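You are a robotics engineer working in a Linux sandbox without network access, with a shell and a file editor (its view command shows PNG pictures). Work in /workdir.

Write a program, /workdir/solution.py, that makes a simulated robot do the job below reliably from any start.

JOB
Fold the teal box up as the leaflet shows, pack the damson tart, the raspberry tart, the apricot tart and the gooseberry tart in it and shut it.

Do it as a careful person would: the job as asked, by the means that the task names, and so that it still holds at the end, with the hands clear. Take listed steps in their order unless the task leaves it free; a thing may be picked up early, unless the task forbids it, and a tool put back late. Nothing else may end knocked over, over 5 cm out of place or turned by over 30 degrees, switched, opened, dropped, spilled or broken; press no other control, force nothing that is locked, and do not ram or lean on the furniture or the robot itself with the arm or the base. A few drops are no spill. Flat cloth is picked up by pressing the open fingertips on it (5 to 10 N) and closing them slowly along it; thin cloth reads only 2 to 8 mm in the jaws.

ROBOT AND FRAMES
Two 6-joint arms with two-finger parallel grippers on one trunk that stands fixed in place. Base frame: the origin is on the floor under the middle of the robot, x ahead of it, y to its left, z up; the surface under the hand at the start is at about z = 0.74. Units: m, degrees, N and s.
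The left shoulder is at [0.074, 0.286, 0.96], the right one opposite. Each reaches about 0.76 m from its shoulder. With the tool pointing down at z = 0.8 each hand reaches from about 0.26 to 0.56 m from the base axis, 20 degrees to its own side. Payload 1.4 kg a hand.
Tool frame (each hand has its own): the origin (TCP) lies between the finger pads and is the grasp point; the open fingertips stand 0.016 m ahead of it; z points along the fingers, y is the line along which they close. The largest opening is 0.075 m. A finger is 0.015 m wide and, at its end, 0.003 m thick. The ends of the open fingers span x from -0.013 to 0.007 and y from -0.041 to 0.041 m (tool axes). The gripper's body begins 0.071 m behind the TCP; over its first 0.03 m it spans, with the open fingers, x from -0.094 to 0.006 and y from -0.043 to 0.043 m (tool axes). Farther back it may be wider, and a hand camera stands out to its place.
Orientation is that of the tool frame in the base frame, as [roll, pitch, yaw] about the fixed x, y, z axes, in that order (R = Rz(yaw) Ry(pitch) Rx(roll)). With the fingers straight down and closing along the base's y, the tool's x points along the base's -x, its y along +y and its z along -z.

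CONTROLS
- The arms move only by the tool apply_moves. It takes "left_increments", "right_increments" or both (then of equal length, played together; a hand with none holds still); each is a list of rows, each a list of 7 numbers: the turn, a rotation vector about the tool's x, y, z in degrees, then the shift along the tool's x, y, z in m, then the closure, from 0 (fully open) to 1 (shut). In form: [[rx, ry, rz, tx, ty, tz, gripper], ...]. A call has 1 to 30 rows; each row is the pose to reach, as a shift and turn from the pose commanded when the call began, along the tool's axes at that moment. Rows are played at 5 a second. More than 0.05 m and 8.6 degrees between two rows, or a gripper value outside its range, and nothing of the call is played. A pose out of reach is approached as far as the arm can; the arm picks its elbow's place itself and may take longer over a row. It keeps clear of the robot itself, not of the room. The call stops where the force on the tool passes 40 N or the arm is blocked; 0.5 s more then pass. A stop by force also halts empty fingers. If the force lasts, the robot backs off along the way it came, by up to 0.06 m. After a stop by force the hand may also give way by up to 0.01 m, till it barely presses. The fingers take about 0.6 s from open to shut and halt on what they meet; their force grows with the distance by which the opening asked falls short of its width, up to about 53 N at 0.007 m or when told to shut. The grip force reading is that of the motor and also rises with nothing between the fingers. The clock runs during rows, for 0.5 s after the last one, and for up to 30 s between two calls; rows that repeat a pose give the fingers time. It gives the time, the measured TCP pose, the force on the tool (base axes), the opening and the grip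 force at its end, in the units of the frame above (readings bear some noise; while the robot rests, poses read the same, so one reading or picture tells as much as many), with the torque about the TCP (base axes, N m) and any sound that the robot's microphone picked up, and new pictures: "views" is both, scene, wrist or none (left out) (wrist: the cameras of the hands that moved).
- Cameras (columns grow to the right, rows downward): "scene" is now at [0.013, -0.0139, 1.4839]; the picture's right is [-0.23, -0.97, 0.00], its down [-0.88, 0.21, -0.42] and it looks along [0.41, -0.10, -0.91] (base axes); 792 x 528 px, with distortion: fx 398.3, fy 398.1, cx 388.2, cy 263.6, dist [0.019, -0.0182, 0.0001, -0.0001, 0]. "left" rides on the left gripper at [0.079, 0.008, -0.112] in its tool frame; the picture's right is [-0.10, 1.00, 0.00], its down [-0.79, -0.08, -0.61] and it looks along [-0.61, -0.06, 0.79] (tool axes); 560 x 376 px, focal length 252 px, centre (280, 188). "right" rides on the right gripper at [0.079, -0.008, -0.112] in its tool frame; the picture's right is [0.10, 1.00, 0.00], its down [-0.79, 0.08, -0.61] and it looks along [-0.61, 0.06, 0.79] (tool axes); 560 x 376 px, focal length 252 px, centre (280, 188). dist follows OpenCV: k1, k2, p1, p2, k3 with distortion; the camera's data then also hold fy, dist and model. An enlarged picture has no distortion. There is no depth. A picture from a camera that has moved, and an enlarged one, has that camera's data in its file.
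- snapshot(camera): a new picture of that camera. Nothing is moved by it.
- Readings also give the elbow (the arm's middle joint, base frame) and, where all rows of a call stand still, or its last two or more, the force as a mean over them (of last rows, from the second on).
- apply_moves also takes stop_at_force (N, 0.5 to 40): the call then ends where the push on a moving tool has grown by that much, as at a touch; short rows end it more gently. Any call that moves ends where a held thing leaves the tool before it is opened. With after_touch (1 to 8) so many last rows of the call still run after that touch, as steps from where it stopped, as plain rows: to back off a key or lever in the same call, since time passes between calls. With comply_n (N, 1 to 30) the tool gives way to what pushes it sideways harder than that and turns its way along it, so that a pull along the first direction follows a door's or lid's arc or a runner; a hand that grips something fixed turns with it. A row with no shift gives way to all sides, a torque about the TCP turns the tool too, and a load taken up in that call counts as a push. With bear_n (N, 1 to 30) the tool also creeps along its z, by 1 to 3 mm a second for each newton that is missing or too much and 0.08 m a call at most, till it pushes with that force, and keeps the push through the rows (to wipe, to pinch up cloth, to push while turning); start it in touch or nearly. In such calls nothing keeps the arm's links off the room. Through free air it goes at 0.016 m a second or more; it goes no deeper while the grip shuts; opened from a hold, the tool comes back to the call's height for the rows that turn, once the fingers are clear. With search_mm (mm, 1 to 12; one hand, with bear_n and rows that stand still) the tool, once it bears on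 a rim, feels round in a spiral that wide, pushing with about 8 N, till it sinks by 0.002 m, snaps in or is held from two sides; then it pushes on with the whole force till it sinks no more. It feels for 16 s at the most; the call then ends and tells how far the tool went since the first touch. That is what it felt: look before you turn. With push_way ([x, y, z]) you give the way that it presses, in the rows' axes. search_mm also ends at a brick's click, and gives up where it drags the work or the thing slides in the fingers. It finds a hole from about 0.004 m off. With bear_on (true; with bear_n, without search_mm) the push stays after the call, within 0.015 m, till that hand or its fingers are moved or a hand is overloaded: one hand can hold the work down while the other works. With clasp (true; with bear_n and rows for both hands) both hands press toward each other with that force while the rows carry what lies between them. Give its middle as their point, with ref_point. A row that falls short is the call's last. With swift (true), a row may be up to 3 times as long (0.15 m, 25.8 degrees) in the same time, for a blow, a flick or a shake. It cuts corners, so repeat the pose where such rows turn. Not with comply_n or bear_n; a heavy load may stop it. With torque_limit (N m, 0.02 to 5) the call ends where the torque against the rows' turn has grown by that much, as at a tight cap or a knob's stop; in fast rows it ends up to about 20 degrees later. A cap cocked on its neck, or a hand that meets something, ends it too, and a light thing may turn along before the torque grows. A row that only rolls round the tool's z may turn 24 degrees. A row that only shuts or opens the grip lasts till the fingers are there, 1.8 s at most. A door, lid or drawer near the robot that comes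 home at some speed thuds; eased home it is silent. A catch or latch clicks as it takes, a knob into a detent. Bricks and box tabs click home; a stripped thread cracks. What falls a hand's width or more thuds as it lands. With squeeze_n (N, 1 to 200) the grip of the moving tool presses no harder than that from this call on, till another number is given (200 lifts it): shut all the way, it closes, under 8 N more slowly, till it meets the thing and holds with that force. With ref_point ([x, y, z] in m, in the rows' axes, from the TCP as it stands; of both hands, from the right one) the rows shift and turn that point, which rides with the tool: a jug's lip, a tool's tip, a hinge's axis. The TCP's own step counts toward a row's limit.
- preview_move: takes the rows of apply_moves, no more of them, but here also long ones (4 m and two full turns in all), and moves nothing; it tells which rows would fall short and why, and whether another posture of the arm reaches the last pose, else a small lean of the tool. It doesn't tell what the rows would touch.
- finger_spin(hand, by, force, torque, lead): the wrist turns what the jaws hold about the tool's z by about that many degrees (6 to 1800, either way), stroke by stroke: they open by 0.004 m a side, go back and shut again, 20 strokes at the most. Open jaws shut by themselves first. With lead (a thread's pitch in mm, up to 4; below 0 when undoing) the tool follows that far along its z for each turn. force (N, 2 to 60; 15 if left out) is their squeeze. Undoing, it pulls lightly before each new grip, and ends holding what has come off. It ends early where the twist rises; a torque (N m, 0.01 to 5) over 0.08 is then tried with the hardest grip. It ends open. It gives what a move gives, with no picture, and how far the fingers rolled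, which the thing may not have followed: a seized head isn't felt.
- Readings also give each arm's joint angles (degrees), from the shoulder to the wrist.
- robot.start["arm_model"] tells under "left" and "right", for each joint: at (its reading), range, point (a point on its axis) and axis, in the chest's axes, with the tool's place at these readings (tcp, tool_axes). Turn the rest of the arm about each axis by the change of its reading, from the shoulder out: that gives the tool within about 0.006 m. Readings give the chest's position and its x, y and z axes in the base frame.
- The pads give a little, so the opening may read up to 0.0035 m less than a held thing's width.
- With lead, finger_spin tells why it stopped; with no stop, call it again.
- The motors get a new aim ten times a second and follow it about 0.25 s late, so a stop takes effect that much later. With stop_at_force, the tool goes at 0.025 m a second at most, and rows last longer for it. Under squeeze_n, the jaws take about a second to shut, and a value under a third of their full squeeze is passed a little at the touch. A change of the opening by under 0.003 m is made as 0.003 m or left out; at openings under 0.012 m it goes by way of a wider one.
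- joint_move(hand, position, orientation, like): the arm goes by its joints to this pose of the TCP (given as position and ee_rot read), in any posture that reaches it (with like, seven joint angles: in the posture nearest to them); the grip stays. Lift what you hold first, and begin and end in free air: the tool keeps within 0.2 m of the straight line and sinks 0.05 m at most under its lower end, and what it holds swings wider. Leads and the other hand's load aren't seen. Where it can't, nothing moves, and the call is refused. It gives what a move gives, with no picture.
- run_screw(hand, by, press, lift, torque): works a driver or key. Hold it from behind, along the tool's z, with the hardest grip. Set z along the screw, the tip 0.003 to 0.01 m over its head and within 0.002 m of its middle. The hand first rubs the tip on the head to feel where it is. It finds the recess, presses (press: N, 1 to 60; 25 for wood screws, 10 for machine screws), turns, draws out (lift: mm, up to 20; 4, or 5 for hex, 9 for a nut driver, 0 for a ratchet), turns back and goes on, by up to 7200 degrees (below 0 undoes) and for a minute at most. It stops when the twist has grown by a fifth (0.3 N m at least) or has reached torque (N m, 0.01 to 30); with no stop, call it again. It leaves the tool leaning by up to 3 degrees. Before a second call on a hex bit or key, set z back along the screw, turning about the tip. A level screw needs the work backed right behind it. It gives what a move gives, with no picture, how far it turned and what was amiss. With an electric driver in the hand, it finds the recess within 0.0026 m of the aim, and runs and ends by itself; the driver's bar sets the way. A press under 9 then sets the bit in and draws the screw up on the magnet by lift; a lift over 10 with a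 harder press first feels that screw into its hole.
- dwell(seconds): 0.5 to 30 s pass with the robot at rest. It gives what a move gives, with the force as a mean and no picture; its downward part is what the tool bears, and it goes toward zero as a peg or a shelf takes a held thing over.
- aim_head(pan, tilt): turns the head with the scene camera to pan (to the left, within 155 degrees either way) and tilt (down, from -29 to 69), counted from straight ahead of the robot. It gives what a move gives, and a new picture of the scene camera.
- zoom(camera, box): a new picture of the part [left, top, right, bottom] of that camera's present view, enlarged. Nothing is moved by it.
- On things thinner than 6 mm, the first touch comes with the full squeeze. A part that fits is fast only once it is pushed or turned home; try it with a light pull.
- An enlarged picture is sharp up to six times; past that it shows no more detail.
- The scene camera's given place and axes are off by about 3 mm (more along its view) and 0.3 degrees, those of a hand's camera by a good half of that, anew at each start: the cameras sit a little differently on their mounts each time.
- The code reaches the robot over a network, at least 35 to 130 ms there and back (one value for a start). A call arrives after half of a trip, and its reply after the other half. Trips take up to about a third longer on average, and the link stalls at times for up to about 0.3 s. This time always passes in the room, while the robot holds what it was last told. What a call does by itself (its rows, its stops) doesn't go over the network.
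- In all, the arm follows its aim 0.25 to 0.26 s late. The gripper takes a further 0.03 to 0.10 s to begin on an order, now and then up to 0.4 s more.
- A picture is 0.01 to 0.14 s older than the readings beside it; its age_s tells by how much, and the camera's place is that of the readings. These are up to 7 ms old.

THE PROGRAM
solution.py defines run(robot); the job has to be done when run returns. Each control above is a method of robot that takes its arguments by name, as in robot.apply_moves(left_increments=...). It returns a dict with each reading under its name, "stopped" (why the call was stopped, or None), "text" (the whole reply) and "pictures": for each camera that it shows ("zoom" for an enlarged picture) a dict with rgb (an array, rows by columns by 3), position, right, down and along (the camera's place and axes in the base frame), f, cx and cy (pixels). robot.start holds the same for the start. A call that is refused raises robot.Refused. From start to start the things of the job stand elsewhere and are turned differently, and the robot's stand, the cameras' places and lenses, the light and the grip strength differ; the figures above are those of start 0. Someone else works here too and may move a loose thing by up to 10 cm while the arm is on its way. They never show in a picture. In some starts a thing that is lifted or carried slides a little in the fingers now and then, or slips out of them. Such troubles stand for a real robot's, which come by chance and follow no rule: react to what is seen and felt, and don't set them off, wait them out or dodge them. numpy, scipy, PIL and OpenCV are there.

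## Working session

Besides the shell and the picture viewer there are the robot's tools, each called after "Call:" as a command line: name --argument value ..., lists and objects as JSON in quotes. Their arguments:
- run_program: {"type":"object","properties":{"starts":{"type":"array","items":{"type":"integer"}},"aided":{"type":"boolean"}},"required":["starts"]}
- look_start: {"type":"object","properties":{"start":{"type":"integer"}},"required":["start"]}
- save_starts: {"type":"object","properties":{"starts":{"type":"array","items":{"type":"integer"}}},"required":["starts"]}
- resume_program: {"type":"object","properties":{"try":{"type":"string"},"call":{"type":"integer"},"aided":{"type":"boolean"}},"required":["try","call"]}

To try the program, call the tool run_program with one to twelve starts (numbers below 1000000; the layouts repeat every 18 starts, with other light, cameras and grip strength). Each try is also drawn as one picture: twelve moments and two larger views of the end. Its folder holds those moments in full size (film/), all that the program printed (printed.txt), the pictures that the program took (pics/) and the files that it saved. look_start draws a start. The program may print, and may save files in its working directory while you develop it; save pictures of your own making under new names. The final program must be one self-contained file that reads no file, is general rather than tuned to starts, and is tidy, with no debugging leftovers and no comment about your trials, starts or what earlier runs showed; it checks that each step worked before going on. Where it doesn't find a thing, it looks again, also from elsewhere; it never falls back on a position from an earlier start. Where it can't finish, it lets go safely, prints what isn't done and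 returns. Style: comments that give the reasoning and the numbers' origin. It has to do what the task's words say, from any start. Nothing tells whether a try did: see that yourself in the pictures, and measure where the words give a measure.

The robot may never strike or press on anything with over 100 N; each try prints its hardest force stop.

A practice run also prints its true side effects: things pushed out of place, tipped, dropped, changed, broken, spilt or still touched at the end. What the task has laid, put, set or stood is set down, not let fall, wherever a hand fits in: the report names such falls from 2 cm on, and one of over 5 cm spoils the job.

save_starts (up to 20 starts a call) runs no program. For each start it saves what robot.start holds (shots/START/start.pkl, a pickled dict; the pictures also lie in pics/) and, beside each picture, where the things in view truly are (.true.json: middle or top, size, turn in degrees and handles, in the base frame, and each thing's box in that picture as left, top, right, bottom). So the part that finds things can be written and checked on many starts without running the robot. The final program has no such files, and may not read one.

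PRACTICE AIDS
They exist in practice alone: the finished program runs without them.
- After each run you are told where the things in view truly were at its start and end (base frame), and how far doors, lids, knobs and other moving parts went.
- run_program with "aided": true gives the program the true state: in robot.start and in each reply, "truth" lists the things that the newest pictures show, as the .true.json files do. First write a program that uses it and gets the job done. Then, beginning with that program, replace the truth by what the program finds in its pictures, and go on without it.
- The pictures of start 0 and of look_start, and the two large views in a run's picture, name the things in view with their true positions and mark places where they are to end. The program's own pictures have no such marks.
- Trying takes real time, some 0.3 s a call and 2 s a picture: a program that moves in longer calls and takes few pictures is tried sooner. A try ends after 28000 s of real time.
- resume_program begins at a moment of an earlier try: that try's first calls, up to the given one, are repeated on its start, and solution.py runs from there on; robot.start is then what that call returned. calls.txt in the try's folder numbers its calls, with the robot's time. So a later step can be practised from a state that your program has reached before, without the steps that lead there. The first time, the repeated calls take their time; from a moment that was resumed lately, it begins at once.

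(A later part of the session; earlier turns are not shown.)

```bash
cd /workdir && sed -n 1,330p steps.py
```

```text
# ---------------------------------------------------------------- the job

# Where the box best lies for each part of the job, as (x, y, yaw): from charts of the arms' reach.
WALLS, WINGS, PACKING = [(360, 240, 10)], [(310, 400, -25), (500, 150, 40)], [(420, 140, 15)]
DETOURS = sorted(itertools.product(range(-90, 91, 10), range(-120, 201, 20), range(-40, 41, 5)),
                 key=lambda detour: np.linalg.norm(vec(*detour) / (15, 30, 8)))
PARKED = vec(-72, 10, 80, 75, 90, 0)  # out to the side, where the head sees past the arm
GAZES = ((10, 60), (30, 56), (-15, 56))
SIGN_HEIGHT = 290.0
LOCKED = {"sideL": 89.0, "sideR": 89.0, "fearL": 90.0, "fearR": 90.0, "front": 90.0, "top": 86.0, "inner": 93.0}
LID_GUESSES = [{"back": back, "lid": lid, "flap": 70 if back + lid < 168 else 90}
               for back in (50, *range(26, 91, 8)) for lid in (50, *range(-2, 95, 3))]


def along(outline, spacing):
    return np.vstack([np.linspace(a, b, int(np.linalg.norm(b - a) / spacing) + 2) for a, b in zip(outline, np.roll(outline, -1, 0))])


def depth_in(outline, place):
    return cv2.pointPolygonTest(np.float32(outline[:, :2]), tuple(map(float, place[:2])), True)


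def onward(arm, ways):
    """A path from that point on at which the hand is."""
    return ways[np.argmin([np.linalg.norm(difference(way.tool, arm.tool)) for way in ways]):]


def merit(plans):
    return min(plan.merit for plan in plans) if plans else -np.inf


class Job:
    def __init__(self, robot):
        self.rig, self.troubles = Rig(robot), (Failed, robot.Refused)
        self.left, self.right, self.head = self.rig.left, self.rig.right, Head(self.rig)
        self.box, self.angles, self.guesses = None, dict.fromkeys(PANELS, 0.0), []
        self.table, self.boards, self.signs, self.tarts = None, [], [], {}
        self.map, self.things, self.pressed = None, np.zeros((0, 3)), False
        self.rolls = {name: itertools.cycle((0, 0.9, -0.7, 1.7)) for name in PANELS}

    # ------------------------------------------------------------ looking

    def look(self):
        """Find the box, its panels' angles and what stands round it anew, with the arms out of the way."""
        self.park(self.left)
        self.park(self.right)
        for attempt, gaze in enumerate(GAZES[:1] + GAZES):
            self.head.aim(gaze)
            wide = self.head.view()
            self.map = TableMap(wide)
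            # The box is sought in the shape that it should have, and in that of the first guess at another.
            shapes = [{**self.angles, **guess} for guess in [{}] + self.guesses[:1]]
            if all(found := [self.map.find_box(shape, None if attempt else self.box) for shape in shapes]):
                view = self.head.view(np.vstack([self.map.teal_patch(), found[0](card_points(self.angles))]))
                view.whole = wide
                score, box, angles = max((sight_box(view, box, self.angles, self.guesses) for box in (self.box, *found) if box),
                                         key=lambda seen: seen[0])
                if score > (0.55 if attempt else 0.75):  # a right fit finds nine tenths of the borders, a wrong one a third
                    self.box, self.angles, self.guesses = box, {**angles, **(LOCKED if angles["front"] > 80 else {})}, []
                    self.table, boards, self.signs = self.map.survey(box, angles, self.table)
                    # A shadow beside the board would add to it, so its outline is kept while all of that is still dark.
                    self.boards = [next((old for old in self.boards if min(depth_in(new, point) for point in old) > -9), new)
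                                   for new in boards]
                    self.tarts = {name: place for name in FILLINGS if (place := self.find_tart(wide, name)) is not None}
                    return self.take_stock()
            self.guesses = self.guesses or [{name: a} for name in PANELS if self.angles[name] > 5 for a in range(0, 121, 4)]
        raise Failed("the box is not to be seen")

    def find_tart(self, view, name, near=None):
        """A tart's place, in the box, on the board or on the table; None if the picture doesn't show it."""
        place = vec(430, 0, TABLE + BOARD) if near is None else near
        for reach, cell in ((480, 2.0) if near is None else (30, 1.0), (12, 0.7)):
            place, score = find_tart(view, name, place, reach, cell, self.table)
            inside = np.abs(self.box.local(place)[:2]).max() < SIDE_CREASE
            # One whose middle is off the board by less than its radius leans on the board's edge.
            over = max((depth_in(board, place) for board in self.boards), default=-np.inf)
            place[2] = TABLE + (CARD if inside else np.interp(over, (-26, -16, 4), (0, BOARD / 2, BOARD)))
        return place if score > 0.35 else None  # a tart scores 0.55 or more, anything else about 0.2

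    def hand_picture(self, arm):
        self.rig.wait(0.5)  # the picture is older than the readings
        return self.rig.zoom(arm.name, (0, 0), self.rig.robot.start["pictures"][arm.name]["rgb"].shape[1::-1])

    def hand_view(self, arm):
        picture = self.hand_picture(arm)
        return View(picture, arm.tool * arm.mount)

    def seek(self, name):
        """Look from several sides, with the hands' cameras, for a tart that the head doesn't see."""
        for arm in (self.right, self.left):
            for tool in self.viewpoints(arm, 5):
                if name not in self.tarts:
                    self.go(arm, Way(tool, FULL_OPENING))
                    if (place := self.find_tart(self.hand_view(arm), name)) is not None:
                        self.tarts[name] = place
            self.park(arm)
        if name not in self.tarts:
            raise Failed("the %s tart is not to be seen" % name)

    def box_moved(self):
        return TableMap(self.head.view(self.box(card_points(self.angles)), 60)).astray(self.box, self.angles, self.map) > 500

    def take_stock(self):
        """Points on all that stands round the box. A sign is taken for a wall on its foot, though it leans back."""
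        things = [TART_SKIN + place for name, place in self.tarts.items() if not self.is_packed(name)]
        things += [along(board, 8) + BOARD * EZ for board in self.boards]
        things += [along(sign, 20) + height * EZ for sign in self.signs for height in np.arange(0, SIGN_HEIGHT, 20)]
        things = np.vstack(things + [np.zeros((0, 3))])
        self.things = things[things[:, 0] < 760]

    def is_packed(self, name):
        """Whether a tart stands in one quarter of the box, clear of where the wings and the flap will come down."""
        return name in self.tarts and np.abs(self.box.local(self.tarts[name]) - SPOTS).max(1).min() < 12

    def expect(self, **angles):
        """Note the angle at which a panel should come to rest. The next look searches all others as well."""
        self.angles.update(angles)
        self.guesses = [{name: a} for name in angles for a in range(0, 125, 2)]

    def viewpoints(self, arm, count):
        """Poses from which a hand sees the blank, chosen to tell the most about the arm's errors."""
        random, points, found = np.random.default_rng(0), self.obstacles(), []
        for _ in range(4000):
            # The camera sees best 22 degrees off the tool's axis, just past the fingertips.
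            target, distance = self.box((0, random.uniform(-90, 150), 0)), random.uniform(230, 400)
            R = turn((*random.normal(0, 28, 2), 0)) @ turn(random.uniform(-120, 120) * EZ) @ axes(-EZ, -EX)
            tool = placed(target, R, vec(79, 0, -112) + distance * vec(-0.37, 0, 0.93))
            if (len(found) < 250 and R[2, 0] * 0.37 - R[2, 2] * 0.93 > 0.6 and tool(TIP)[2] > TABLE + 70
                    and arm.margin(Way(tool)) > 6 and self.rig.clearance(arm, tool, FULL_OPENING, points) > 50):
                q = arm.joints(Way(tool))
                # A turn of each joint, and a shift of the foot, move the tool so.
                slopes = np.c_[np.stack([difference(arm.pose(q + change), tool) for change in np.eye(6)], 1), np.eye(6, 3)]
                slopes /= VIEW_NOISE[:, None] * (distance / 250) ** 2
                found.append((q, slopes.T @ slopes))
        certainty, chosen = np.diag(ERROR_SPREAD[:9] ** -2.0), []
        while found and len(chosen) < count:
            q, gain = found.pop(int(np.argmax([np.linalg.slogdet(certainty + gain)[1] for _, gain in found])))
            certainty = certainty + gain
            chosen.append(q)
        tour = [arm.q]
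        while chosen:
            tour.append(chosen.pop(int(np.argmin([np.abs(q - tour[-1]).max() for q in chosen]))))
        return [arm.pose(q) for q in tour[1:]]

    def calibrate(self, arm):
        """Learn where a hand truly is, from its own camera's views of the flat blank."""
        box, shots = self.box, []
        for tool in self.viewpoints(arm, 12):
            self.go(arm, Way(tool, FULL_OPENING))
            picture = self.hand_picture(arm)
            shots.append((arm.q, picture))
        self.look()
        if len(shots) < 8 or np.abs(difference(self.box, box)).max() > 2:
            raise Failed("the blank was moved meanwhile")
        arm.calibrated = fit_arm(arm, shots, box) >= 0.7 * len(shots)
        if not arm.calibrated:
            arm.correct(USUAL_ERROR)
        arm.take(self.rig.reply)
        arm.settle()
        self.rig.sync(arm)

    # ------------------------------------------------------------ getting about

    def obstacles(self):
        return np.vstack([self.things, self.box(card_points(self.angles))]) if self.box else self.things

    def go(self, arm, way):
        arm.parked = False
        self.rig.travel(arm, way.tool, way.opening, self.obstacles())

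    def park(self, arm):
        if not arm.parked:
            self.go(arm, Way(arm.pose(PARKED), arm.way.opening))
            self.rig.sync(arm)
            arm.parked = True

    def approach(self, plan):
        """Go to where a path begins, and see that nobody has moved the box meanwhile. Gives the arm and the other legs."""
        self.go(plan.arm, plan.legs[0][0])
        if self.box_moved():
            raise Failed("the box has been moved")
        return plan.arm, *plan.legs[1:]

    def reach(self, arm, ways, **options):
        """A leg on which the hand should meet nothing hard."""
        if self.rig.move(arm, ways, **options):
            raise Failed("the %s hand met something" % arm.name)

    def withdraw(self):
        """Ease off, let go and draw each hand back along its fingers."""
        for arm in (self.right, self.left):
            if arm.tool(TIP)[2] < TABLE + 200 and not arm.parked:
                tool, opening = arm.tool, min(arm.opening + 16, FULL_OPENING)
                self.rig.move(arm, [Way(tool)])
                self.rig.jaws(arm, opening)
                self.rig.move(arm, [way for back in (20, 45) if arm.margin(way := backed_off(Way(tool, opening), back)) > -1], step=12)

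    def attempt(self, what, act, *details):
        """Whether an act ran its course. If not, the hands are drawn back."""
        try:
            act(*details)
            return True
        except self.troubles as trouble:
            print("%s: %s" % (what, trouble))
            with contextlib.suppress(*self.troubles):
                self.withdraw()
            return False

    def until(self, what, done, act, *details, tries=12):
        """Act until a new look shows the thing done."""
        for _ in range(tries):
            if done():
                return
            self.attempt(what, act, *details)
            if not any(self.attempt(what, self.look) for _ in range(3)):
                raise Failed(what)
        if not done():
            raise Failed(what)

    # ------------------------------------------------------------ placing the box

    def choose(self, box, lots, least):
        """The best plan from a lot of paths, for the box at a place, or from each of two lots for two hands at once."""
        def plans(lot, *other):
            return lot.plans(self.rig, box, self.things, least, *other)

        alone, best = list(itertools.islice(plans(lots[-1]), 1)), []
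        if len(lots) == 1 or not alone:
            return alone
        for first in plans(lots[0]):
            if merit([first] + alone) <= merit(best):
                break
            if second := next(plans(lots[1], first.arm.bulk_at(first.legs[-1][-1].tool)), None):
                best = max(best, [first, second], key=merit)
        return best

    def footing(self, box):
        """How well the table bears the base, and the lid once its turn has come, where the head sees them."""
        borne = [(x, y, 0) for x in (-75, 75) for y in (-75, FLAP_CREASE if self.angles["bearL"] > 60 else 75)]
        return box(borne)[:, 0].min() - max(self.table[0][0], STAND - 5)

    def free_room(self):
        """A function that tells how far the box at a place, with its lid laid down, is from all else."""
        card = card_points({**self.angles, "back": 0, "lid": 0})
        things = cKDTree(np.vstack([self.things[:, :2], (9000, 0)]))
        return lambda box: things.query(box(card)[:, :2], distance_upper_bound=50)[0].min()

    def place_for(self, stations, lots):
        """The best of the free places near some stations from which the paths can be followed, and its merit.

        Without stations, it is a place at half the arms' reach where the box is turned as it is now.
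        """
        room, best = self.free_room(), (-np.inf, None, -np.inf)
        for station in stations or [(410, max(self.box.p[1], 180), self.box.yaw)]:
            count = 0
            for detour in (detour for detour in DETOURS if stations or not detour[2]):
                if count >= (5 if best[2] > 2.5 else 25) or best[0] > 4.5:
                    break
                x, y, yaw = vec(*station) + detour
                box = level(x, y, TABLE, yaw)
                if self.footing(box) > 5 and room(box) > 15 and (plans := self.choose(box, lots, 3)):
                    found = merit(plans) - np.linalg.norm(vec(*detour) / (40, 80, 20)), box, merit(plans)
                    best, count = max(best, found, key=lambda entry: entry[0]), count + 1
        return best[1:]

    def arrange(self, stations, *lots, content=5.0):
        """Plans for some lots of paths. The box stays where it is, unless it would lie much better near a station.

        It is slid by a wall. Until one stands up within reach, it is dragged under a fingertip, which can't turn it.
        """
        flat = max(self.angles["sideL"], self.angles["sideR"]) < 12
        grips = [hauling, carrying] if self.angles["front"] > 80 else [carrying]
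        for shifts in range(4):
            here = self.footing(self.box) > -15 and self.choose(self.box, lots, 1)
            if merit(here) >= content - 3 * (shifts + flat):
                return here
            goal, there = self.place_for(None if flat else stations, lots)
            if merit(here) >= there - 2 - 2 * shifts or here and np.abs(difference(goal, self.box) * (1, 1, 1, 3, 3, 3)).max() < 7:
                break
            if flat or not any(self.shift(goal, paths, self.handle) for paths in grips):
                if not flat:
                    goal = self.angles["front"] < 80 and self.place_for(None, [carrying(self.angles, [Frame()])])[0]
                if not (goal and np.linalg.norm(goal.p - self.box.p) > 12 and self.shift(goal, dragging, self.drag)):
                    break
            self.look()
        if here := self.choose(self.box, lots, 0):
            return here
        raise Failed("there is no place where the hands can get at the box")

    def shift(self, goal, paths, slide):
        """Slide the box toward a place, round what is in the way, as far as one grip reaches. Tells whether it could."""
        room, middle = self.free_room(), self.box.toward(goal, 0.5)
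        routes = [[a.toward(b, t) for a, b in ((self.box, via), (via, goal)) for t in np.linspace(0.2, 1, 5)]
                  for via in (middle, Frame(self.box.p, goal.R), Frame(goal.p, self.box.R), middle + 50 * EY, middle + -40 * EX)]
        for count in (10, 7, 5, 3):
            for route in sorted(routes, key=lambda route: -min(*map(room, route), 12)):
                poses = [self.box.inverse() * pose for pose in [self.box] + route[:count]]
                if (min(map(room, route[:count])) > min(room(self.box), 6) - 2
                        and (plans := self.choose(self.box, [paths(self.angles, poses)], 1))):
                    if self.angles["front"] < 80:
                        self.guesses = [{name: a} for name in ("sideL", "sideR") for a in range(0, 125, 2)]
                    slide(*plans)
                    self.box = route[count - 1]
                    return True
        return False

    def drag(self, plan):
        arm, slide, away = self.approach(plan)
        self.reach(arm, slide[:1], step=8, squeeze_n=15)
        self.rig.move(arm, slide[1:], step=12)
        self.rig.move(arm, away)

    def handle(self, plan, seconds=0, squeeze=30):
        """Grip the card, go out along a path, stay there while the crease takes a set, come back and let go."""
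        arm, around, out, back, away = self.approach(plan)
        self.reach(arm, around, step=10, squeeze_n=squeeze)
        self.rig.jaws(arm, 0, rows=1)
        self.rig.move(arm, out[:1], step=4, holding=True)  # the jaws are slow to follow a panel that turns in them
        if self.rig.move(arm, out[1:], step=18, holding=True):
            back = onward(arm, back)
        elif seconds:
            self.rig.wait(seconds)
        self.rig.move(arm, back, holding=True)
        self.rig.jaws(arm, away[0].opening, rows=2)
        self.rig.move(arm, away)

    # ------------------------------------------------------------ folding
```

```bash
cd /workdir && sed -n 330,560p steps.py; cat main.py dev.py exp.py tools/build.sh tools/final.sh
```

```text
    def pinch(self, name):
        plan, = self.arrange(WALLS, pinching(name, self.angles))
        rig, (arm, press, touch, stroke, release, away) = self.rig, self.approach(plan)
        self.expect(**{name: 16.0})
        # Both fingers bear only within a degree of roll, so each new try has another. Far out, the arm's links bend.
        roll, deeper = next(self.rolls[name]) + 0.6 * name.endswith("R"), 0.0

        def amended(way, opening=None):
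            R = way.tool.R @ turn(-roll * np.sign(way.at[1]) * EX)
            return Way(placed(way.tool(way.at) - deeper * EZ, R, way.at), way.opening if opening is None else opening, way.force, way.at)

        # Close to the robot the arm is stiff, so that a small error in height takes much of the press.
        for tries in (3, 2, 1, 0):
            stop = rig.move(arm, map(amended, press), step=5, squeeze_n=17)
            if not tries or not stop and arm.force[2] > 24:
                break
            rig.move(arm, [amended(press[0]), plan.legs[0][0]], step=5)
            deeper += -0.7 if stop else 1.0
        rig.move(arm, [amended(touch[0])] * 2, step=8)
        rig.jaws(arm, 0, rows=1)
        rig.move(arm, [amended(way, 0) for way in stroke + stroke[-1:]])
        arm.way.opening = stroke[-1].opening
        rig.move(arm, release * 2, step=10)
        rig.move(arm, away, step=15)

    def bend(self, name, stations, steadied=False):
        """Bend a panel; the right hand may steady the box meanwhile, where the table alone would let it turn."""
        lots = [pressing(self.angles, 6, "right"), bending(name, self.angles, 0)] if steadied else [bending(name, self.angles)]
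        plans = self.arrange(stations, *lots, content=5 if self.angles["sideL"] > 35 else -3)
        if steadied:
            self.press(plans[0])
        try:
            self.handle(plans[-1], 7)
        finally:
            self.expect(**{name: 82.0})
        if steadied:
            self.ease_off(plans[0])

    def press(self, plan):
        arm, down = self.approach(plan)
        self.rig.move(arm, down + down[-1:], step=6, squeeze_n=15)
        if arm.tool(TIP)[2] < TABLE + WALL - 5:
            raise Failed("the fingers slid off the wall")

    def ease_off(self, plan):
        self.rig.move(plan.arm, plan.legs[1][1::-1] + plan.legs[0], step=8)

    def raise_side(self, name):
        if self.angles[name] < 13:
            self.pinch(name)
        else:
            self.bend(name, WALLS)

    def roll_front(self):
        holder, roller = self.arrange(WALLS, holding(self.angles), rolling(self.angles))
        rig, (left, around, tipped, upright) = self.rig, self.approach(holder)
        self.reach(left, around, step=10, squeeze_n=30)
        rig.jaws(left, 0, rows=1)
        rig.move(left, upright + tipped, step=8)
        right, (hover, under, roll, rock, up, seat, away) = roller.arm, roller.legs
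        self.go(right, hover[0])
        self.reach(right, under, step=10, squeeze_n=30)
        before = {name: self.angles[name] for name in LOCKED}
        # Unless the tabs hold it, the wall springs back to 70 degrees or less.
        self.guesses = [{**before, "front": front, "top": 0.58 * curl, "inner": 0.42 * curl}
                        for front in (52, *range(0, 73, 4)) for curl in (100, *range(0, 121, 10))] + [LOCKED]
        self.angles.update(LOCKED)
        rig.move(left, upright, step=8)
        for way in roll:
            rig.move(right, [way], step=10)
        for squeeze in (40, 53, 53):
            rig.move(right, rock, step=10, squeeze_n=squeeze)
            if right.opening < 11.5:  # the finished wall is 9.6 mm thick
                rig.jaws(right, up[0].opening)
                rig.move(right, up * 2, step=8)
                rig.jaws(right, 0, squeeze_n=30)
                rig.move(right, seat, step=10, squeeze_n=10)  # the pads slide on the front wall, and take the inner one along
                break
        rig.jaws(right, right.opening + 7)
        rig.move(right, away)
        rig.move(left, [Way(upright[0].tool, 0)])
        rig.jaws(left, 30)
        rig.move(left, [Way(upright[0].tool + 45 * EZ)])

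    def lock_front(self):
        """Roll the front wall over the ears; once it stays there, press its tabs home. If they don't click, they missed the slots."""
        self.pressed = self.angles["front"] > 80 and not self.pressed
        if not self.pressed:
            return self.roll_front()
        plan, = self.arrange(WALLS, pressing(self.angles, 28, "left"), content=0)
        self.press(plan)
        self.ease_off(plan)

    def raise_back(self):
        plan, = self.arrange(WALLS, tipping(self.angles))
        try:
            self.handle(plan, 7, squeeze=40)
        finally:
            self.expect(back=32.0)

    # ------------------------------------------------------------ packing and shutting

    def grip_readings(self, arm, count):
        """Empty jaws read 0.1 N, give or take as much; on a tart the readings scatter by 0.45 N."""
        for _ in range(count):
            self.rig.wait(0.5)
            yield arm.grip

    def take_tart(self, arm):
        """Close on a tart until it pushes back with about 1 N, four times its weight. Tells whether it is there.

        Told a force, the jaws overshoot on pastry, so they are told ever smaller widths instead: the pads bear from
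        about 49 mm on. They make no step under 3 mm, so they come to each width from a wider one.
        """
        self.rig.move(arm, [Way(arm.way.tool, TART_WIDTH + more) for more in (13, 9, 5) if TART_WIDTH + more < arm.way.opening])
        for width in np.arange(49.4, 45.5, -0.7):
            self.rig.move(arm, [Way(arm.way.tool, width + more) for more in (3.5, 0)])
            if sum(self.grip_readings(arm, 4)) / 4 > 0.85:
                return True
        return False

    def pack(self):
        """Carry the first tart that isn't in its place yet."""
        rig, waiting = self.rig, [name for name in FILLINGS if not self.is_packed(name)]
        if waiting[0] not in self.tarts:
            self.seek(waiting[0])
        places = [self.tarts[name] for name in waiting if name in self.tarts]
        packed = [self.box.local(place) for name, place in self.tarts.items() if name not in waiting]
        plan, = self.arrange(PACKING, Packing(places, packed, self.angles), content=-2)
        arm, ((hover,), (pick,), toward, over, (put,), (away,)) = plan.arm, plan.legs
        self.go(arm, hover)
        place = self.find_tart(self.hand_view(arm), waiting[0], places[0])
        if place is None or np.linalg.norm(place - places[0]) > 12:
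            raise Failed("the %s tart has been moved" % waiting[0])
        pick = Way(pick.tool + (place - places[0]))
        self.reach(arm, [pick] * 2, step=10, squeeze_n=200)
        if not self.take_tart(arm):
            raise Failed("the %s tart isn't between the fingers" % waiting[0])
        if rig.move(arm, toward) or self.box_moved() or rig.move(arm, over):
            rig.move(arm, onward(arm, (toward + over)[::-1]))
            put, away = pick, hover
        # The robot takes so light a hold for a lost one now and then. So it is checked here, where the
        # fingertips are still above a tart that has fallen, and one that hasn't would have no way to fall.
        rig.move(arm, [Way(put.tool + (TART_HEIGHT - 1) * EZ)], step=12)
        if not any(reading > 0.5 for reading in self.grip_readings(arm, 10)):
            raise Failed("the %s tart has slipped out" % waiting[0])
        rig.move(arm, [put] * 2, step=8)
        rig.jaws(arm, away.opening)
        rig.move(arm, [away], step=12)

    def shut(self):
        """Bring the lid down, and hold it there while its creases take a set."""
        if self.angles["back"] + self.angles["lid"] > 168:  # the flap is in already
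            closer, = self.arrange(PACKING, pressing(self.angles, 6, "left", 0), content=0)
            self.press(closer)
            away = closer.legs[1][0], closer.legs[0][0]
        else:
            tucker, closer = self.arrange(PACKING, tucking(self.angles), closing(self.angles), content=2)
            self.tuck(tucker, closer)
            away = closer.legs[-1]
        self.angles, self.guesses = {**self.angles, "back": 87.5, "lid": 92.0, "flap": 90.0}, LID_GUESSES
        self.rig.wait(12)
        self.rig.move(closer.arm, away[:1], step=3)
        self.rig.move(closer.arm, away[1:])

    def tuck(self, tucker, closer):
        rig, (right, down, out, inward, off) = self.rig, self.approach(tucker)
        self.reach(right, down + down[-1:], step=8, squeeze_n=8)
        left, (hover, over, lower, home, _) = closer.arm, closer.legs
        self.go(left, hover[0])
        self.guesses = LID_GUESSES

        def check():
            """The finger comes to rest within 2 mm of its aim, unless card stands on card, which mustn't be forced."""
            if left.tool(left.way.at)[2] > left.way.tool(left.way.at)[2] + 4.5:
                rig.move(right, [backed_off(right.way, 40)])
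                rig.move(left, over[:-6:-1], step=12)
                raise Failed("the lid caught on a wall")

        rig.move(left, over, step=12)
        rig.move(right, out, step=15)
        rig.move(left, lower[:1] * 2, step=8)
        check()
        rig.move(right, inward[:1], step=8)
        rig.together(lower, inward)
        check()
        rig.move(right, off, step=10)
        rig.move(left, home, step=4)
        check()

    # ------------------------------------------------------------ the leaflet's steps

    def steps(self):
        """Each as (what is to be done, whether it is, how, details)."""
        def stands(name, least):
            return lambda: self.angles[name] > least

        steps = [("learning the %s arm" % arm.name, lambda arm=arm: arm.calibrated, self.calibrate, arm) for arm in (self.left, self.right)]
        steps += [("raising the sides", stands(name, 72), self.raise_side, name) for name in ("sideL", "sideR")]
        steps += [("turning the front ears in", stands(name, 74), self.bend, name, WALLS) for name in ("fearL", "fearR")]
        steps += [("rolling the front wall over", lambda: self.pressed and self.rig.clicks and self.angles["front"] > 80, self.lock_front)]
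        steps += [("turning the back ears in", stands(name, 76), self.bend, name, WALLS, True) for name in ("bearR", "bearL")]
        steps += [("loosening the wings", stands(name, 12), self.pinch, name) for name in ("wingL", "wingR")]
        steps += [("raising the back wall", stands("back", 24), self.raise_back)]
        steps += [("folding the wings and the flap", stands(name, least), self.bend, name, station)
                  for name, least, station in (("wingR", 81, WINGS), ("wingL", 81, WINGS), ("flap", 60, PACKING))]
        steps += [("packing the %s tart" % name, lambda count=count: all(map(self.is_packed, list(FILLINGS)[:count])), self.pack)
                  for count, name in enumerate(FILLINGS, 1)]
        return steps + [("shutting the lid", lambda: self.angles["back"] + self.angles["lid"] > 177.5 and not any(map(self.is_packed, FILLINGS)),
                         self.shut)]

    def begin(self):
        """Find the flat blank, and set the head's camera right by it."""
        self.park(self.left)
        self.park(self.right)
        for gaze in GAZES[:1] + GAZES:
            self.head.aim(gaze)
            self.box = self.head.level()
            if self.box:
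                return self.look()
        raise Failed("the blank is not to be seen")


def run(robot):
    job = Job(robot)
    steps = job.steps()
    try:
        job.begin()
        while steps:
            job.until(*steps[0])
            steps.pop(0)
    except Exception as trouble:  # whatever it is, the hands have to let go
        print("Gave up (%r). Not done: %s." % (trouble, ", ".join(dict.fromkeys(step[0] for step in steps))))
        with contextlib.suppress(*job.troubles):
            job.withdraw()
    else:
        print("The box is folded, packed and shut.")


# ---------------------------------------------------------------- practice only
import pickle, sys, time, traceback
np.set_printoptions(precision=1, suppress=True, linewidth=200)
NAMES = {'left side':'sideL','right side':'sideR','left front ear':'fearL','right front ear':'fearR','left back ear':'bearL','right back ear':'bearR',
         'front wall':'front','wall top':'top','inner wall':'inner','back wall':'back','lid':'lid','lid flap':'flap','left lid wing':'wingL','right lid wing':'wingR'}
MID = {'base':(0,0,0),'sideL':(-105.6,0,0),'sideR':(105.6,0,0),'fearL':(-106,-112.7,0),'fearR':(106,-112.7,0),'bearL':(-106,110.7,0),'bearR':(106,110.7,0),
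       'front':(0,-110.7,0),'top':(0,-138.1,0),'back':(0,110.8,0),'lid':(0,216.5,0),'flap':(0,317.5,0)}
class Spy:
    """counts the calls and keeps the newest truth"""
    def __init__(self, robot): self.robot, self.calls, self.truth, self.pics = robot, 0, robot.start.get('truth', []), 0; self.start, self.Refused = robot.start, robot.Refused
    def resume(self, calls):
        self.calls = calls; self.start = dict(self.dwell(seconds=.5)); self.start['pictures'] = {h: {'rgb': np.zeros((376, 560, 3))} for h in ('left', 'right')}; return self
    def __getattr__(self, name):
        def call(**k):
            self.calls += 1
            r = getattr(self.robot, name)(**k)
            if r.get('truth'): self.truth = r['truth']
            if name == 'zoom': self.pics += 1; self.zoomed = [self.pics, r['pictures']['zoom']['f'], r['pictures']['zoom']['cx']]
            if r.get('stopped'): say('   STOP #%d %s' % (self.calls, r['stopped'].split(';')[0].split('(the read')[0].replace('stopped in ', '').replace('the force on the tool passed its limit at', 'force')[:50]) + ' o%.1f/%.1f g%.1f/%.1f' % (r['left_opening'] * 1000, r['right_opening'] * 1000, r['left_gripper_force'], r['right_gripper_force']))
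            if 'thud' in r['text'].lower() or 'crack' in r['text'].lower(): say('   SOUND ' + r['text'][-200:])
            return r
        return call
LINES = []
def say(*a): print(*a); LINES.append(' '.join(map(str, a)))
TRUE = dict.fromkeys(PANELS, 0.0)
def truth(job):
    things = job.rig.robot.truth
    T = {t['name'][9:]: t for t in things if t['name'].startswith('teal box')}
    for k, n in NAMES.items():
        TRUE[n] = T[k]['now'] if k in T else job.angles[n]
    tarts = {t['name'].split()[0]: vec(*t['centre']) * 1000 - 9 * EZ for t in things if t['name'].endswith('tart')}
    F = panel_frames(TRUE); A, B = [], []
    for k, n in list(NAMES.items()) + [('', 'base')]:
        if k in T and n in MID: A.append(F[n](MID[n])[:2]); B.append(np.array(T[k]['centre'][:2]) * 1000)
    if len(A) < 3: return None, TRUE, tarts
    A, B = np.array(A), np.array(B); a, b = A - A.mean(0), B - B.mean(0)
    yaw = atan2((a[:,0]*b[:,1]-a[:,1]*b[:,0]).sum(), (a*b).sum()); c = B.mean(0) - turn(yaw*EZ)[:2,:2] @ A.mean(0)
    return level(*c, 740, yaw), TRUE, tarts
SCORE = [0]
_sight_box = sight_box
def sight_box(*a):
    r = _sight_box(*a); SCORE.append(r[0])
    return r
_find_tart, LOW = find_tart, {}
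def find_tart(view, name, middle, reach, cell, table):
    r = _find_tart(view, name, middle, reach, cell, table)
    if cell < 1 and 0.3 < r[1] < min(0.5, LOW.get(name, 1) - 0.03): LOW[name] = r[1]; say('  weak %s %.2f' % (name, r[1]))
    return r
VERBOSE = [0]; STATES = {}
def save(job):
    state = dict(zoom=job.rig.robot.zoomed, job={k: v for k, v in vars(job).items() if k in ('box', 'angles', 'guesses', 'table', 'boards', 'signs', 'tarts', 'things') or type(v) in (int, float, bool, np.bool_)},
        arms=[{k: getattr(a, k) for k in ('error', 'mount', 'calibrated', 'parked')} for a in (job.left, job.right)], head=job.head.error, clicks=job.rig.clicks)
    def plain(v):
        if isinstance(v, Frame): return ('F', v.p.round(3).tolist(), rotvec(v.R).round(5).tolist())
        if isinstance(v, np.ndarray): return ('A', v.round(3).tolist())
        if isinstance(v, dict): return {k: plain(x) for k, x in v.items() if k != 'things'}
        if isinstance(v, list): return [plain(x) for x in v]
        return v.item() if isinstance(v, np.generic) else v
    STATES[job.rig.robot.calls] = plain(state); pickle.dump(STATES, open('states.pkl', 'wb'))
def restore(job, S):
    def rich(v):
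        if isinstance(v, tuple) and v[0] == 'F': return Frame(v[1], turn(v[2]))
        if isinstance(v, tuple) and v[0] == 'A': return np.array(v[1])
        if isinstance(v, dict): return {k: rich(x) for k, x in v.items()}
        return [rich(x) for x in v] if isinstance(v, list) else v
    S = rich(S); vars(job).update(S['job']); job.head.error = S['head']; job.rig.clicks = S['clicks']; job.take_stock(); job.table = job.table or [vec(243,-470,740),vec(760,740,740)]
    for arm, a in zip((job.left, job.right), S['arms']):
        vars(arm).update(a); arm.correct(arm.error[:11]); arm.take(job.rig.reply); arm.settle(); arm.way.opening = 0 if arm.opening < 2 else arm.opening; job.rig.sync(arm)
def watch(job):
    look, move, choose, arrange, shift = job.look, job.rig.move, job.choose, job.arrange, job.shift
    shown = dict(job.angles)
    def looked():
        del SCORE[:]; look(); box, T, tarts = truth(job); save(job)
        s = '#%d s%.0f%s (%.0f %.0f %.0f)' % (job.rig.robot.calls, 100 * max(SCORE), '!' * ((len(SCORE) - 1) // 3), *job.box.p[:2], job.box.yaw)
        for k, v in job.angles.items():
            if (abs(v - shown[k]) > 3.5 and not (k != 'front' and v == LOCKED.get(k))) or (box and abs(v - T[k]) > 4 and k not in ('top', 'inner')): s += ' %s=%.0f' % (k, v) + ('(%.0f)' % T[k] if box and abs(T[k] - v) > 2 else ''); shown[k] = v
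        for k in FILLINGS:
            if job.angles['lid'] > 80: pass
            elif k not in job.tarts: s += ' no-' + k
            elif k in tarts and np.abs(job.tarts[k] - tarts[k]).max() > 11: s += ' %s off %s' % (k, job.tarts[k] - tarts[k])
            elif job.is_packed(k) and k not in shown: s += ' %s at %s' % (k, job.box.local(job.tarts[k])[:2]); shown[k] = 1
        if len(job.boards) != 1 or len(job.signs) != 1: s += ' boards %d signs %d' % (len(job.boards), len(job.signs))
        say(s + (' clicks %d' % job.rig.clicks if job.rig.clicks != shown.get('c', 0) else '')); shown['c'] = job.rig.clicks
    def arranged(*a, **k):
        t = time.time(); plans = arrange(*a, **k); say('  %s %s' % (sys._getframe(1).f_code.co_name, ' '.join('%s%.0f' % (p.arm.name[0], p.merit) for p in plans))); return plans
    def shifted(goal, paths, slide): say('  %s>(%.0f %.0f %.0f)' % ('-~'[paths is dragging], *goal.p[:2], goal.yaw)); r = shift(goal, paths, slide); r or say('NO'); return r
    def traced(arm, ways, *a, **k):
        stop = move(arm, ways, *a, **k)
        f = sys._getframe(1)
        while f.f_code.co_name in ('jaws', 'reach'): f = f.f_back
        if VERBOSE[0] and job.box and f.f_code.co_name != 'travel':
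            w = arm.way; at = job.box.local(arm.tool(w.at)); e = at - job.box.local(w.tool(w.at)); old = dict(TRUE); T = truth(job)[1]
            print('    %s:%s at' % (f.f_code.co_name, arm.name[0]), at, 'e', e, 'F', (arm.force @ job.box.R).round(), 'o%.1f g%.0f' % (arm.opening, arm.grip),
                  ' '.join('%s=%.0f' % (k, v) for k, v in T.items() if abs(v - old[k]) > 1), 'CLICK' if 'click' in job.rig.reply['text'].lower() else '')
        return stop
    job.look, job.rig.move, job.arrange, job.shift = looked, traced, arranged, shifted
def run(robot):
    job = Job(Spy(robot).resume(CALL) if STATE else Spy(robot)); watch(job); t = time.time()
    try:
        if STATE: restore(job, STATE)
        main(job)
    except Exception: say(traceback.format_exc()[-700:] if sys.exc_info()[0] is not Failed else 'FAILED %s' % sys.exc_info()[1])
    print('END calls %d real %.0fs' % (job.rig.robot.calls, time.time() - t)); print('\n' * 3000 + LINES[-1][-100:])
TAIL = 2
def do(job, first=0, last=99):
    for what, done, *act in job.steps()[first:last]:
        if not done(): say('==', act[1] if len(act) > 1 and isinstance(act[1], str) else what)
        job.until(what, done, *act)
def probe(job, arm, tag=''):
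    """the true fingertips, from the hand's camera"""
    job.rig.wait(.5); view = View(job.rig.zoom(arm.name, (0, 0), (560, 376)), arm.tool * arm.mount)
    view.teal[hand_shadow(view, arm.mount, arm.opening)] = np.nan
    seen = fit_box(view, job.box, job.angles, (12, 8, 5, 3, 2, 1.5, 1.5), vec(30, 30, 15, 4, 4, 4))[0]
    f = lambda box, tool: '%s %s' % tuple(box.local(tool(fingertip(s, arm.opening))) for s in (1, -1))
    print('  probe', tag, 'cam', f(seen, arm.tool), 'read', f(job.box, arm.tool), 'plan', f(job.box, arm.way.tool), 'o%.1f' % arm.opening, border_score(view, seen, job.angles))
def snap(job, lo=(-90,-110,0), hi=(90,110,130)):
    job.head.view(job.box(np.array(list(itertools.product(*zip(lo, hi))), float)), 5)
    print('      ', ' '.join('%s=%.0f' % (NAMES[t['name'][9:]], t['now']) for t in job.rig.robot.truth if 'now' in t and NAMES[t['name'][9:]] in family('back')))
def trace(job):
    roll, take = job.roll_front, job.take_tart
    def rolled():
        VERBOSE[0] = 1
        try: roll()
        finally: VERBOSE[0] = 0
    def took(arm):
        r = take(arm); say('  took %s w%.1f o%.1f' % (r, arm.way.opening, arm.opening)); return r
    job.roll_front, job.take_tart = rolled, took
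def main(job):
    trace(job); job.begin(); do(job)
# usage: build.sh [RUN CALL]
cd /workdir && python3 - "$@" <<'P'
import sys,glob,pickle
t='\nSTATE = None\n'
if len(sys.argv)>2:
    S=pickle.load(open(glob.glob('runs/%s%s'%(sys.argv[1],'' if 'start' in sys.argv[1] else '*'))[0]+'/states.pkl','rb')); t='\nSTATE = %r\nCALL = %s\n'%(S[int(sys.argv[2])],sys.argv[2])
s=''.join(open(f).read() for f in 'core.py model.py sight.py paths.py steps.py dev.py exp.py'.split())+t
open('solution.py','w').write(s); exec(s)
P
cd /workdir && cat core.py model.py sight.py paths.py steps.py main.py > solution.py && python3 -c "import solution" && wc -l solution.py && md5sum solution.py
```

```bash
cd /workdir && cat tools/p.sh; ls runs | tail -8; for s in 115 116; do echo "--- $s"; grep -v '^$' runs/108_start$s/printed.txt | awk '/rolling the front/{p=1} p{print; n++} n>32{exit}' | cut -c1-170; done
```

```text
# printed text of the newest run (or of runs/$1*), one line a step; FROM=regex starts at that step
for n in ${@:-$(ls /workdir/runs | tail -1 | cut -c1-3)}; do for d in /workdir/runs/${n}*/; do case $n in *start*) [ $(basename $d) = $n ] || continue;; esac; echo "--- $(basename $d)"; sed '/^END calls/q' $d/printed.txt | grep -v '^$' | python3 -c "
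import sys,re,os
out=''
for l in sys.stdin:
    l=l.rstrip()[:200]; l=re.sub(r'^(raising|turning|rolling|loosening|folding|packing|shutting|learning) the [a-z ]*: ','!! ',l); out+=('\n'+l) if l.startswith(('==','    ','END','FAILED','Trace')) else ' '+l.strip()
out=re.sub(r'== (packing the|rolling the|raising the|learning the|shutting the) (\w+)( tart| wall over| wall| arm)?',r'== \2',out).replace('== ','')
m=re.search('^'+os.environ.get('FROM','sideL'),out,re.M); print(out[m.start() if m else 0:])"; done; done
106_start116
107_start116
108_start109
108_start111
108_start114
108_start115
108_start116
108_start8
--- 115
== rolling the front wall over
  roll_front l8 r4
    roll_front:l at [-88.4  60.5  23.4] e [-1.3  0.5 -0.3] F [ 0. -0.  3.] o29.5 g0  
    roll_front:l at [-87.4  59.7  24.2] e [-0.3 -0.3  0.4] F [3. 2. 1.] o2.2 g31  
    roll_front:l at [-81.7  65.8  55.1] e [-0.2  1.4 -0.5] F [-1. -1. -4.] o2.2 g31 back=2 lid=1 sideL=85 
    roll_front:r at [   0.4 -167.9   13.8] e [ 0.4 -3.9 -2.2] F [-3. -6.  2.] o0.0 g42  
    roll_front:l at [-82.5  60.8  24.3] e [-1.   0.8 -0.1] F [ 2.  3. 11.] o2.5 g31 front=14 top=7 inner=6 back=0 lid=0 sideR=89 sideL=90 
    roll_front:r at [  -1.1 -166.9   45.5] e [-1.1 -2.9 -4.5] F [ 1. -1. -3.] o0.0 g42 front=23 
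    roll_front:r at [  -0.7 -148.8   68.3] e [-0.7 -0.8 -1.7] F [-1. -2. -4.] o0.0 g42 front=39 fearL=87 
    roll_front:r at [  -1.9 -119.9   76.1] e [-1.9  0.1  0.1] F [-3. -5.  0.] o0.0 g42 front=60 fearL=88 
    roll_front:r at [ -2.3 -83.3  86.9] e [-2.3  6.7  6.9] F [-3. -5.  2.] o45.0 g0 front=87 sideR=78 fearR=89 fearL=89 
    roll_front:r at [ -3.8 -67.2  80.2] e [-3.8  2.8  1.2] F [-4. -8.  3.] o45.0 g0 front=91 top=19 inner=13 fearR=93 fearL=93 
    roll_front:r at [ -4.3 -53.2  67.2] e [-4.3  1.8 -1.8] F [ 1. -5.  2.] o45.0 g0 top=48 inner=14 sideR=80 fearR=99 fearL=101 
    roll_front:r at [ -3.4 -41.8  48.7] e [-3.4  4.2 -1.3] F [-4. -7.  5.] o45.0 g0 top=80 sideR=88 fearR=104 
    roll_front:r at [ -1.6 -39.6  32.9] e [-1.6  4.4 -0.1] F [-5. -9.  6.] o45.0 g0 top=77 inner=39 sideR=91 fearR=100 fearL=100 
    roll_front:r at [ -1.  -47.9  17.8] e [-1.   2.1  0.8] F [-2.  0.  5.] o36.7 g2 top=98 inner=41 fearR=92 fearL=90 
    roll_front:r at [  2.4 -58.9   8.1] e [2.4 1.1 3.1] F [-5. -7.  4.] o27.5 g2 inner=58 
    roll_front:r at [  2.6 -70.4   9.5] e [2.6 3.6 4.5] F [3. 7. 2.] o16.5 g15 top=74 inner=95 sideR=88 fearR=90 
    roll_front:r at [ -0.  -84.4   8.7] e [-0.  -2.4  1.2] F [-3. -7.  3.] o8.8 g32 top=73 inner=108 
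    roll_front:r at [  0.8 -82.9   8.5] e [ 0.8 -0.9  1. ] F [-3. -5.  2.] o14.7 g0 top=74 inner=105 
    roll_front:r at [ -0.1 -76.3  14.4] e [-0.1 -0.3 -2. ] F [ 4.  5. -1.] o14.7 g0  
    roll_front:r at [ -0.1 -76.7  14.5] e [-0.1 -0.7 -2. ] F [-2. -4.  1.] o8.8 g31 top=76 
    roll_front:r at [  2.1 -85.8  12.5] e [ 2.1 -2.8  3. ] F [0. 3. 5.] o8.8 g31 top=79 inner=101 
    roll_front:r at [  0.8 -84.1  10.1] e [ 0.8 -1.1  0.7] F [-3. -7.  1.] o15.8 g0 inner=100 
    roll_front:r at [ -0.3 -46.4  96.8] e [-0.3 -0.4 -3.2] F [-0. -1. -1.] o75.0 g0  
    roll_front:l at [-80.9  58.4  24.3] e [ 0.6 -1.6 -0.1] F [ 1. -1. -0.] o2.2 g31  
    roll_front:l at [-81.8  58.2  23.9] e [-0.3 -1.8 -0.5] F [ 0.  0. -1.] o30.2 g0  
    roll_front:l at [-82.9  59.6  68.9] e [-1.4 -0.4 -0.5] F [ 0. -2. -4.] o30.2 g0  
#341 s98 (368 245 2) front=90
  lock_front l8
#351 s98 (367 245 2) clicks 2
== bearR
  bend r6 l6
--- 116
== rolling the front wall over
  roll_front l8 r4
    roll_front:l at [-86.8  60.5  24.6] e [-0.3  0.5  0.7] F [-2. -1.  1.] o29.4 g0  
    roll_front:l at [-86.9  60.3  24.6] e [-0.3  0.3  0.7] F [ 0. -0.  0.] o2.4 g30  
    roll_front:l at [-81.7  66.   55.8] e [-0.2  1.6  0.2] F [-3. -2.  0.] o2.4 g29 back=2 lid=1 sideL=85 
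    roll_front:r at [  -0.1 -167.7   13.6] e [-0.1 -3.7 -2.4] F [-2. -3.  4.] o0.0 g44  
    roll_front:l at [-82.7  61.   24.8] e [-1.2  1.   0.4] F [0. 2. 8.] o2.4 g29 front=15 top=8 inner=7 back=0 lid=0 sideR=89 sideL=90 
    roll_front:r at [  -0.5 -167.2   46.1] e [-0.5 -3.2 -3.9] F [ 1. -0. -4.] o0.0 g44 front=25 
    roll_front:r at [  -1.4 -149.2   68.5] e [-1.4 -1.2 -1.5] F [ 1. -1. -3.] o0.0 g44 front=41 fearL=87 
    roll_front:r at [  -2.2 -119.7   76.8] e [-2.2  0.3  0.8] F [-3. -6.  1.] o0.0 g44 front=61 
    roll_front:r at [ -3.1 -82.8  87.4] e [-3.1  7.2  7.4] F [-3. -5.  2.] o45.4 g0 front=87 sideR=78 fearR=89 fearL=89 
    roll_front:r at [ -4.8 -67.4  80.1] e [-4.8  2.6  1.1] F [-2. -7.  2.] o45.2 g0 front=91 top=18 inner=13 fearR=93 fearL=93 
    roll_front:r at [ -5.  -53.5  67.3] e [-5.   1.5 -1.7] F [-4. -8.  6.] o45.4 g0 top=43 inner=16 sideR=80 fearR=98 fearL=100 
    roll_front:r at [ -3.7 -41.3  49.7] e [-3.7  4.7 -0.3] F [-4. -9.  6.] o45.4 g0 top=61 inner=30 sideR=84 fearR=100 fearL=106 
    roll_front:r at [ -2.5 -38.8  31.7] e [-2.5  5.2 -1.3] F [-4. -7.  5.] o45.6 g0 inner=56 sideR=86 fearR=94 fearL=95 
    roll_front:r at [ -1.  -47.1  18.1] e [-1.   2.9  1.1] F [-1. -4.  5.] o37.9 g0 top=76 inner=62 sideR=88 fearR=93 fearL=90 
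    roll_front:r at [  1.6 -58.9   6.2] e [1.6 1.1 1.2] F [-5. -9.  4.] o27.9 g2 front=89 top=90 inner=67 sideR=89 fearR=90 
    roll_front:r at [  1.6 -71.4   6.3] e [1.6 2.6 1.3] F [-2. -3. -1.] o14.6 g12 top=72 inner=101 
    roll_front:r at [ -2.1 -86.4   6.6] e [-2.1 -4.4 -0.8] F [-2. -8.  1.] o8.7 g32 top=70 inner=110 
    roll_front:r at [ -1.5 -83.7   7.9] e [-1.5 -1.7  0.5] F [-3. -6. -0.] o15.0 g2 inner=102 
    roll_front:r at [ -1. -77.  14.] e [-1.  -1.  -2.4] F [ 4.  7. -3.] o15.0 g1 sideL=92 
    roll_front:r at [ -1.4 -78.4  13.9] e [-1.4 -2.4 -2.6] F [ 5.  7. -1.] o8.7 g37 inner=109 
    roll_front:r at [  0.6 -86.2  10.6] e [ 0.6 -3.2  1.2] F [ 2.  4. -0.] o8.7 g37 sideL=90 
    roll_front:r at [ -0.2 -84.6  11.2] e [-0.2 -1.6  1.8] F [-2. -3.  1.] o15.6 g0 top=70 
    roll_front:r at [ -0.5 -47.1  98. ] e [-0.5 -1.1 -2. ] F [ 3.  6. -2.] o75.0 g0 front=52 top=44 inner=63 sideR=79 fearR=88 fearL=88 
    roll_front:l at [-81.8  57.7  25. ] e [-0.3 -2.3  0.6] F [-3. -1.  1.] o2.4 g29  
    roll_front:l at [-81.7  58.9  25. ] e [-0.2 -1.1  0.6] F [ 3.  1. -0.] o30.4 g0 sideL=78 
    roll_front:l at [-82.3  58.9  68.7] e [-0.8 -1.1 -0.7] F [-0.  0. -4.] o30.4 g0  
#329 s98 (364 242 4) front=53 top=64 inner=46
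  roll_front l8 r4
    roll_front:l at [-86.9  60.4  24.7] e [-0.6  0.4  0.8] F [-1. -0.  3.] o30.4 g0 front=52 inner=63 fearL=88 
    roll_front:l at [-86.8  60.6  24.1] e [-0.5  0.6  0.2] F [ 1.  1. -0.] o2.4 g29  
    roll_front:l at [-81.7  60.5  24.3] e [-0.2  0.5 -0.1] F [-3. -1.  1.] o2.4 g30 sideL=90 
```

```bash
cd /workdir && cat tools/sim.py tools/sims.sh; sed -n 178,200p paths.py
```

```text
# usage: sim.py layouts...   dry run of the whole job with an ideal robot (env SEED, SHOVE=mm)
exec(open('/workdir/tools/env.py').read())
class Ideal:
    Refused=Failed
    def __init__(s): s.start=R.start; s.r=dict(R.start); s.calls=0; s.tart=False
    def pose(s,h): return Frame(vec(*s.r[h+'_position'])*1000,Rotation.from_euler('xyz',s.r[h+'_ee_rot'],degrees=True).as_matrix())
    def put(s,h,T):
        s.r=dict(s.r); s.calls+=1
        s.r.update({h+'_position':T.p/1000,h+'_ee_rot':Rotation.from_matrix(T.R).as_euler('xyz',degrees=True),h+'_joint angles':np.insert(inverse(1 if h=='left' else -1,T),2,0)}); return s.r
    def apply_moves(s,**k):
        for h in ('left','right'):
            if h+'_increments' in k:
                rows=np.vstack([np.zeros(7),k[h+'_increments']]); assert len(rows)<32
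                for a,b in zip(rows,rows[1:]):
                    if np.linalg.norm(a[3:6]-b[3:6])>.05 or np.linalg.norm(rotvec(turn(a[:3]).T@turn(b[:3])))>8.6: raise Failed('REFUSED row')
                r=rows[-1]; s.put(h,s.pose(h)*Frame(r[3:6]*1000,turn(r[:3]))); s.r[h+'_opening']=max(.075*(1-r[6]),.05*s.tart)
        return s.r
    def joint_move(s,hand,position,orientation,like): return s.put(hand,Frame(vec(*position)*1000,Rotation.from_euler('xyz',orientation,degrees=True).as_matrix()))
    def dwell(s,seconds): return s.r
def sim(n,seed=0,shove=0):
    rnd=np.random.default_rng(seed*100+n); job=env(n); rb=job.rig.robot=Ideal(); log=[]; last={}
    for arm in (job.left,job.right):
        arm.correct(USUAL_ERROR+rnd.normal(0,.6,11)*ERROR_SPREAD); arm.calibrated=arm.parked=True; arm.take(rb.r); arm.settle()
    def look():
        job.park(job.left); job.park(job.right); job.guesses=[]; job.take_stock()
    arrange,shift,bend,pack,press=job.arrange,job.shift,job.bend,job.pack,job.press
    def arranged(*a,**k): last['p']=arrange(*a,**k); log.append(','.join('%s%.0f'%(p.arm.name[0],p.merit) for p in last['p'])); return last['p']
    def jiggle(s):
        old=job.box; job.box=job.box*level(*rnd.normal(0,s,2),0,rnd.normal(0,s/3))
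    def shifted(goal,paths,slide):
        old=job.box; inside=[k for k in job.tarts if job.is_packed(k)]
        if not shift(goal,paths,slide): log.append('NO'); return False
        if paths is dragging: job.box=old.toward(job.box,rnd.uniform(.65,.95))
        jiggle(1.5); log.append('%s(%.0f %.0f %.0f)'%('>~'[paths is dragging],*job.box.p[:2],job.box.yaw))
        for k in inside: job.tarts[k]=job.box(old.local(job.tarts[k]))
        return True
    def bent(name,*a):
        a0=job.angles[name]
        try: bend(name,*a)
        finally: job.angles[name]=a0
        job.angles[name]={'side':77 if a0>28 else 46,'flap':71}.get(name[:4],86); jiggle(3)
    def packed():
        rb.tart=True; name=[k for k in FILLINGS if not job.is_packed(k)][0]
        try: pack()
        finally: rb.tart=False
        p=last['p'][0].legs[4][0].tool((0,0,9)); job.tarts[name]=vec(*p[:2],743)
    def pressed(plan): job.approach(plan); job.rig.move(plan.arm,plan.legs[1]); job.rig.clicks=2
    rbk,pn=job.raise_back,job.pinch
    def backed(): rbk(); job.angles.update(back=rnd.uniform(24.5,30),lid=rnd.uniform(-3,3))
    def pinched(name): rb.tart=1.3; pn(name); rb.tart=False; job.angles[name]=rnd.uniform(13.5,17)
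    job.raise_back,job.pinch=backed,pinched
    shut=job.shut
    def closed(): shut(); job.tarts={}
    job.shut=closed
    job.look,job.arrange,job.shift,job.bend,job.pack,job.press=look,arranged,shifted,bent,packed,pressed
    job.box_moved=lambda:False; job.hand_view=lambda arm:None; job.find_tart=lambda v,name,near:near
    t=time.time(); when=rnd.integers(2,20) if shove else -1
    try:
        for i,st in enumerate(job.steps()):
            if i==when:
                room=job.free_room(); inside=[k for k in job.tarts if job.is_packed(k)]
                for _ in range(50):
                    a=rnd.uniform(0,360); d=vec(cos(a),sin(a),0)*shove
                    if room(job.box+d)>10 and job.footing(job.box+d)>-10:
                        job.box=job.box+d; log.append('SHOVE(%.0f %.0f)'%tuple(job.box.p[:2]))
                        for k in inside: job.tarts[k]=job.tarts[k]+d
                        break
            if not st[1](): log.append('|'+(st[3] if len(st)>3 else st[0].split()[2])[:5])
            job.until(*st)
    except Failed as e: log.append('FAILED %s'%e)
    print(n,'' if job.known else '(env?)','%.0fs'%(time.time()-t),' '.join(log),flush=True); return job
if __name__=='__main__' and 'LIB' not in globals():
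    for n in sys.argv[1:]: sim(int(n),int(os.environ.get('SEED',0)),float(os.environ.get('SHOVE',0)))
export OMP_NUM_THREADS=1 OPENBLAS_NUM_THREADS=1; cd /workdir; echo ${@:-$(seq 0 17)} | xargs -n1 -P2 python3 tools/sim.py 2>&1
    It springs back by four tenths, so it goes as far as its neighbours allow. A lid that stands up is laid on
    the table meanwhile, by rocking the box.
    """
    # A side that lies low gives too short a grip for the whole way, so it is first brought half up.
    # The flap is left at 70 degrees: its spring against the front wall is what holds the lid shut.
    end = {"side": 134 if angles[name] > 28 else 90, "fear": 150, "bear": 150, "wing": 148, "flap": 122}[name[:4]]
    rest = max(angles[name], KEPT * end)
    rock = angles["back"] + angles["lid"] if PANELS[name][0] == "lid" else 0

    def path(grip, angle):
        upright, first = max(angle, 80), 0 if rock else press / 2
        out = [(angle, Frame(), first), (upright, Frame(), first)]
        out += [(upright, rocked(t * rock), t * press / 3) for t in (0.25, 0.5, 0.75, 1) if rock]
        out += [(a, rocked(rock), press) for a in np.linspace(upright, end, 7)[1:]]
        back = [(a, rocked(rock)) for a in np.linspace(end, rest, 5)[1:]] + [(rest, rocked(t * rock)) for t in (0.67, 0.33, 0) if rock]
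        return handling(name, angles, grip, angle, out, back)

    grips = ear_grips(name, angles) if "ear" in name else edge_grips(name, angles)
    return Paths(("left",), [(cost, path(grip, angle)) for cost, grip, angle in grips], angles, family(name))


def by_the_front(angles, hands, height, out, back):
    """Grip the double wall from above, down to a height, and bring the box through two legs of (pose, press)."""
```

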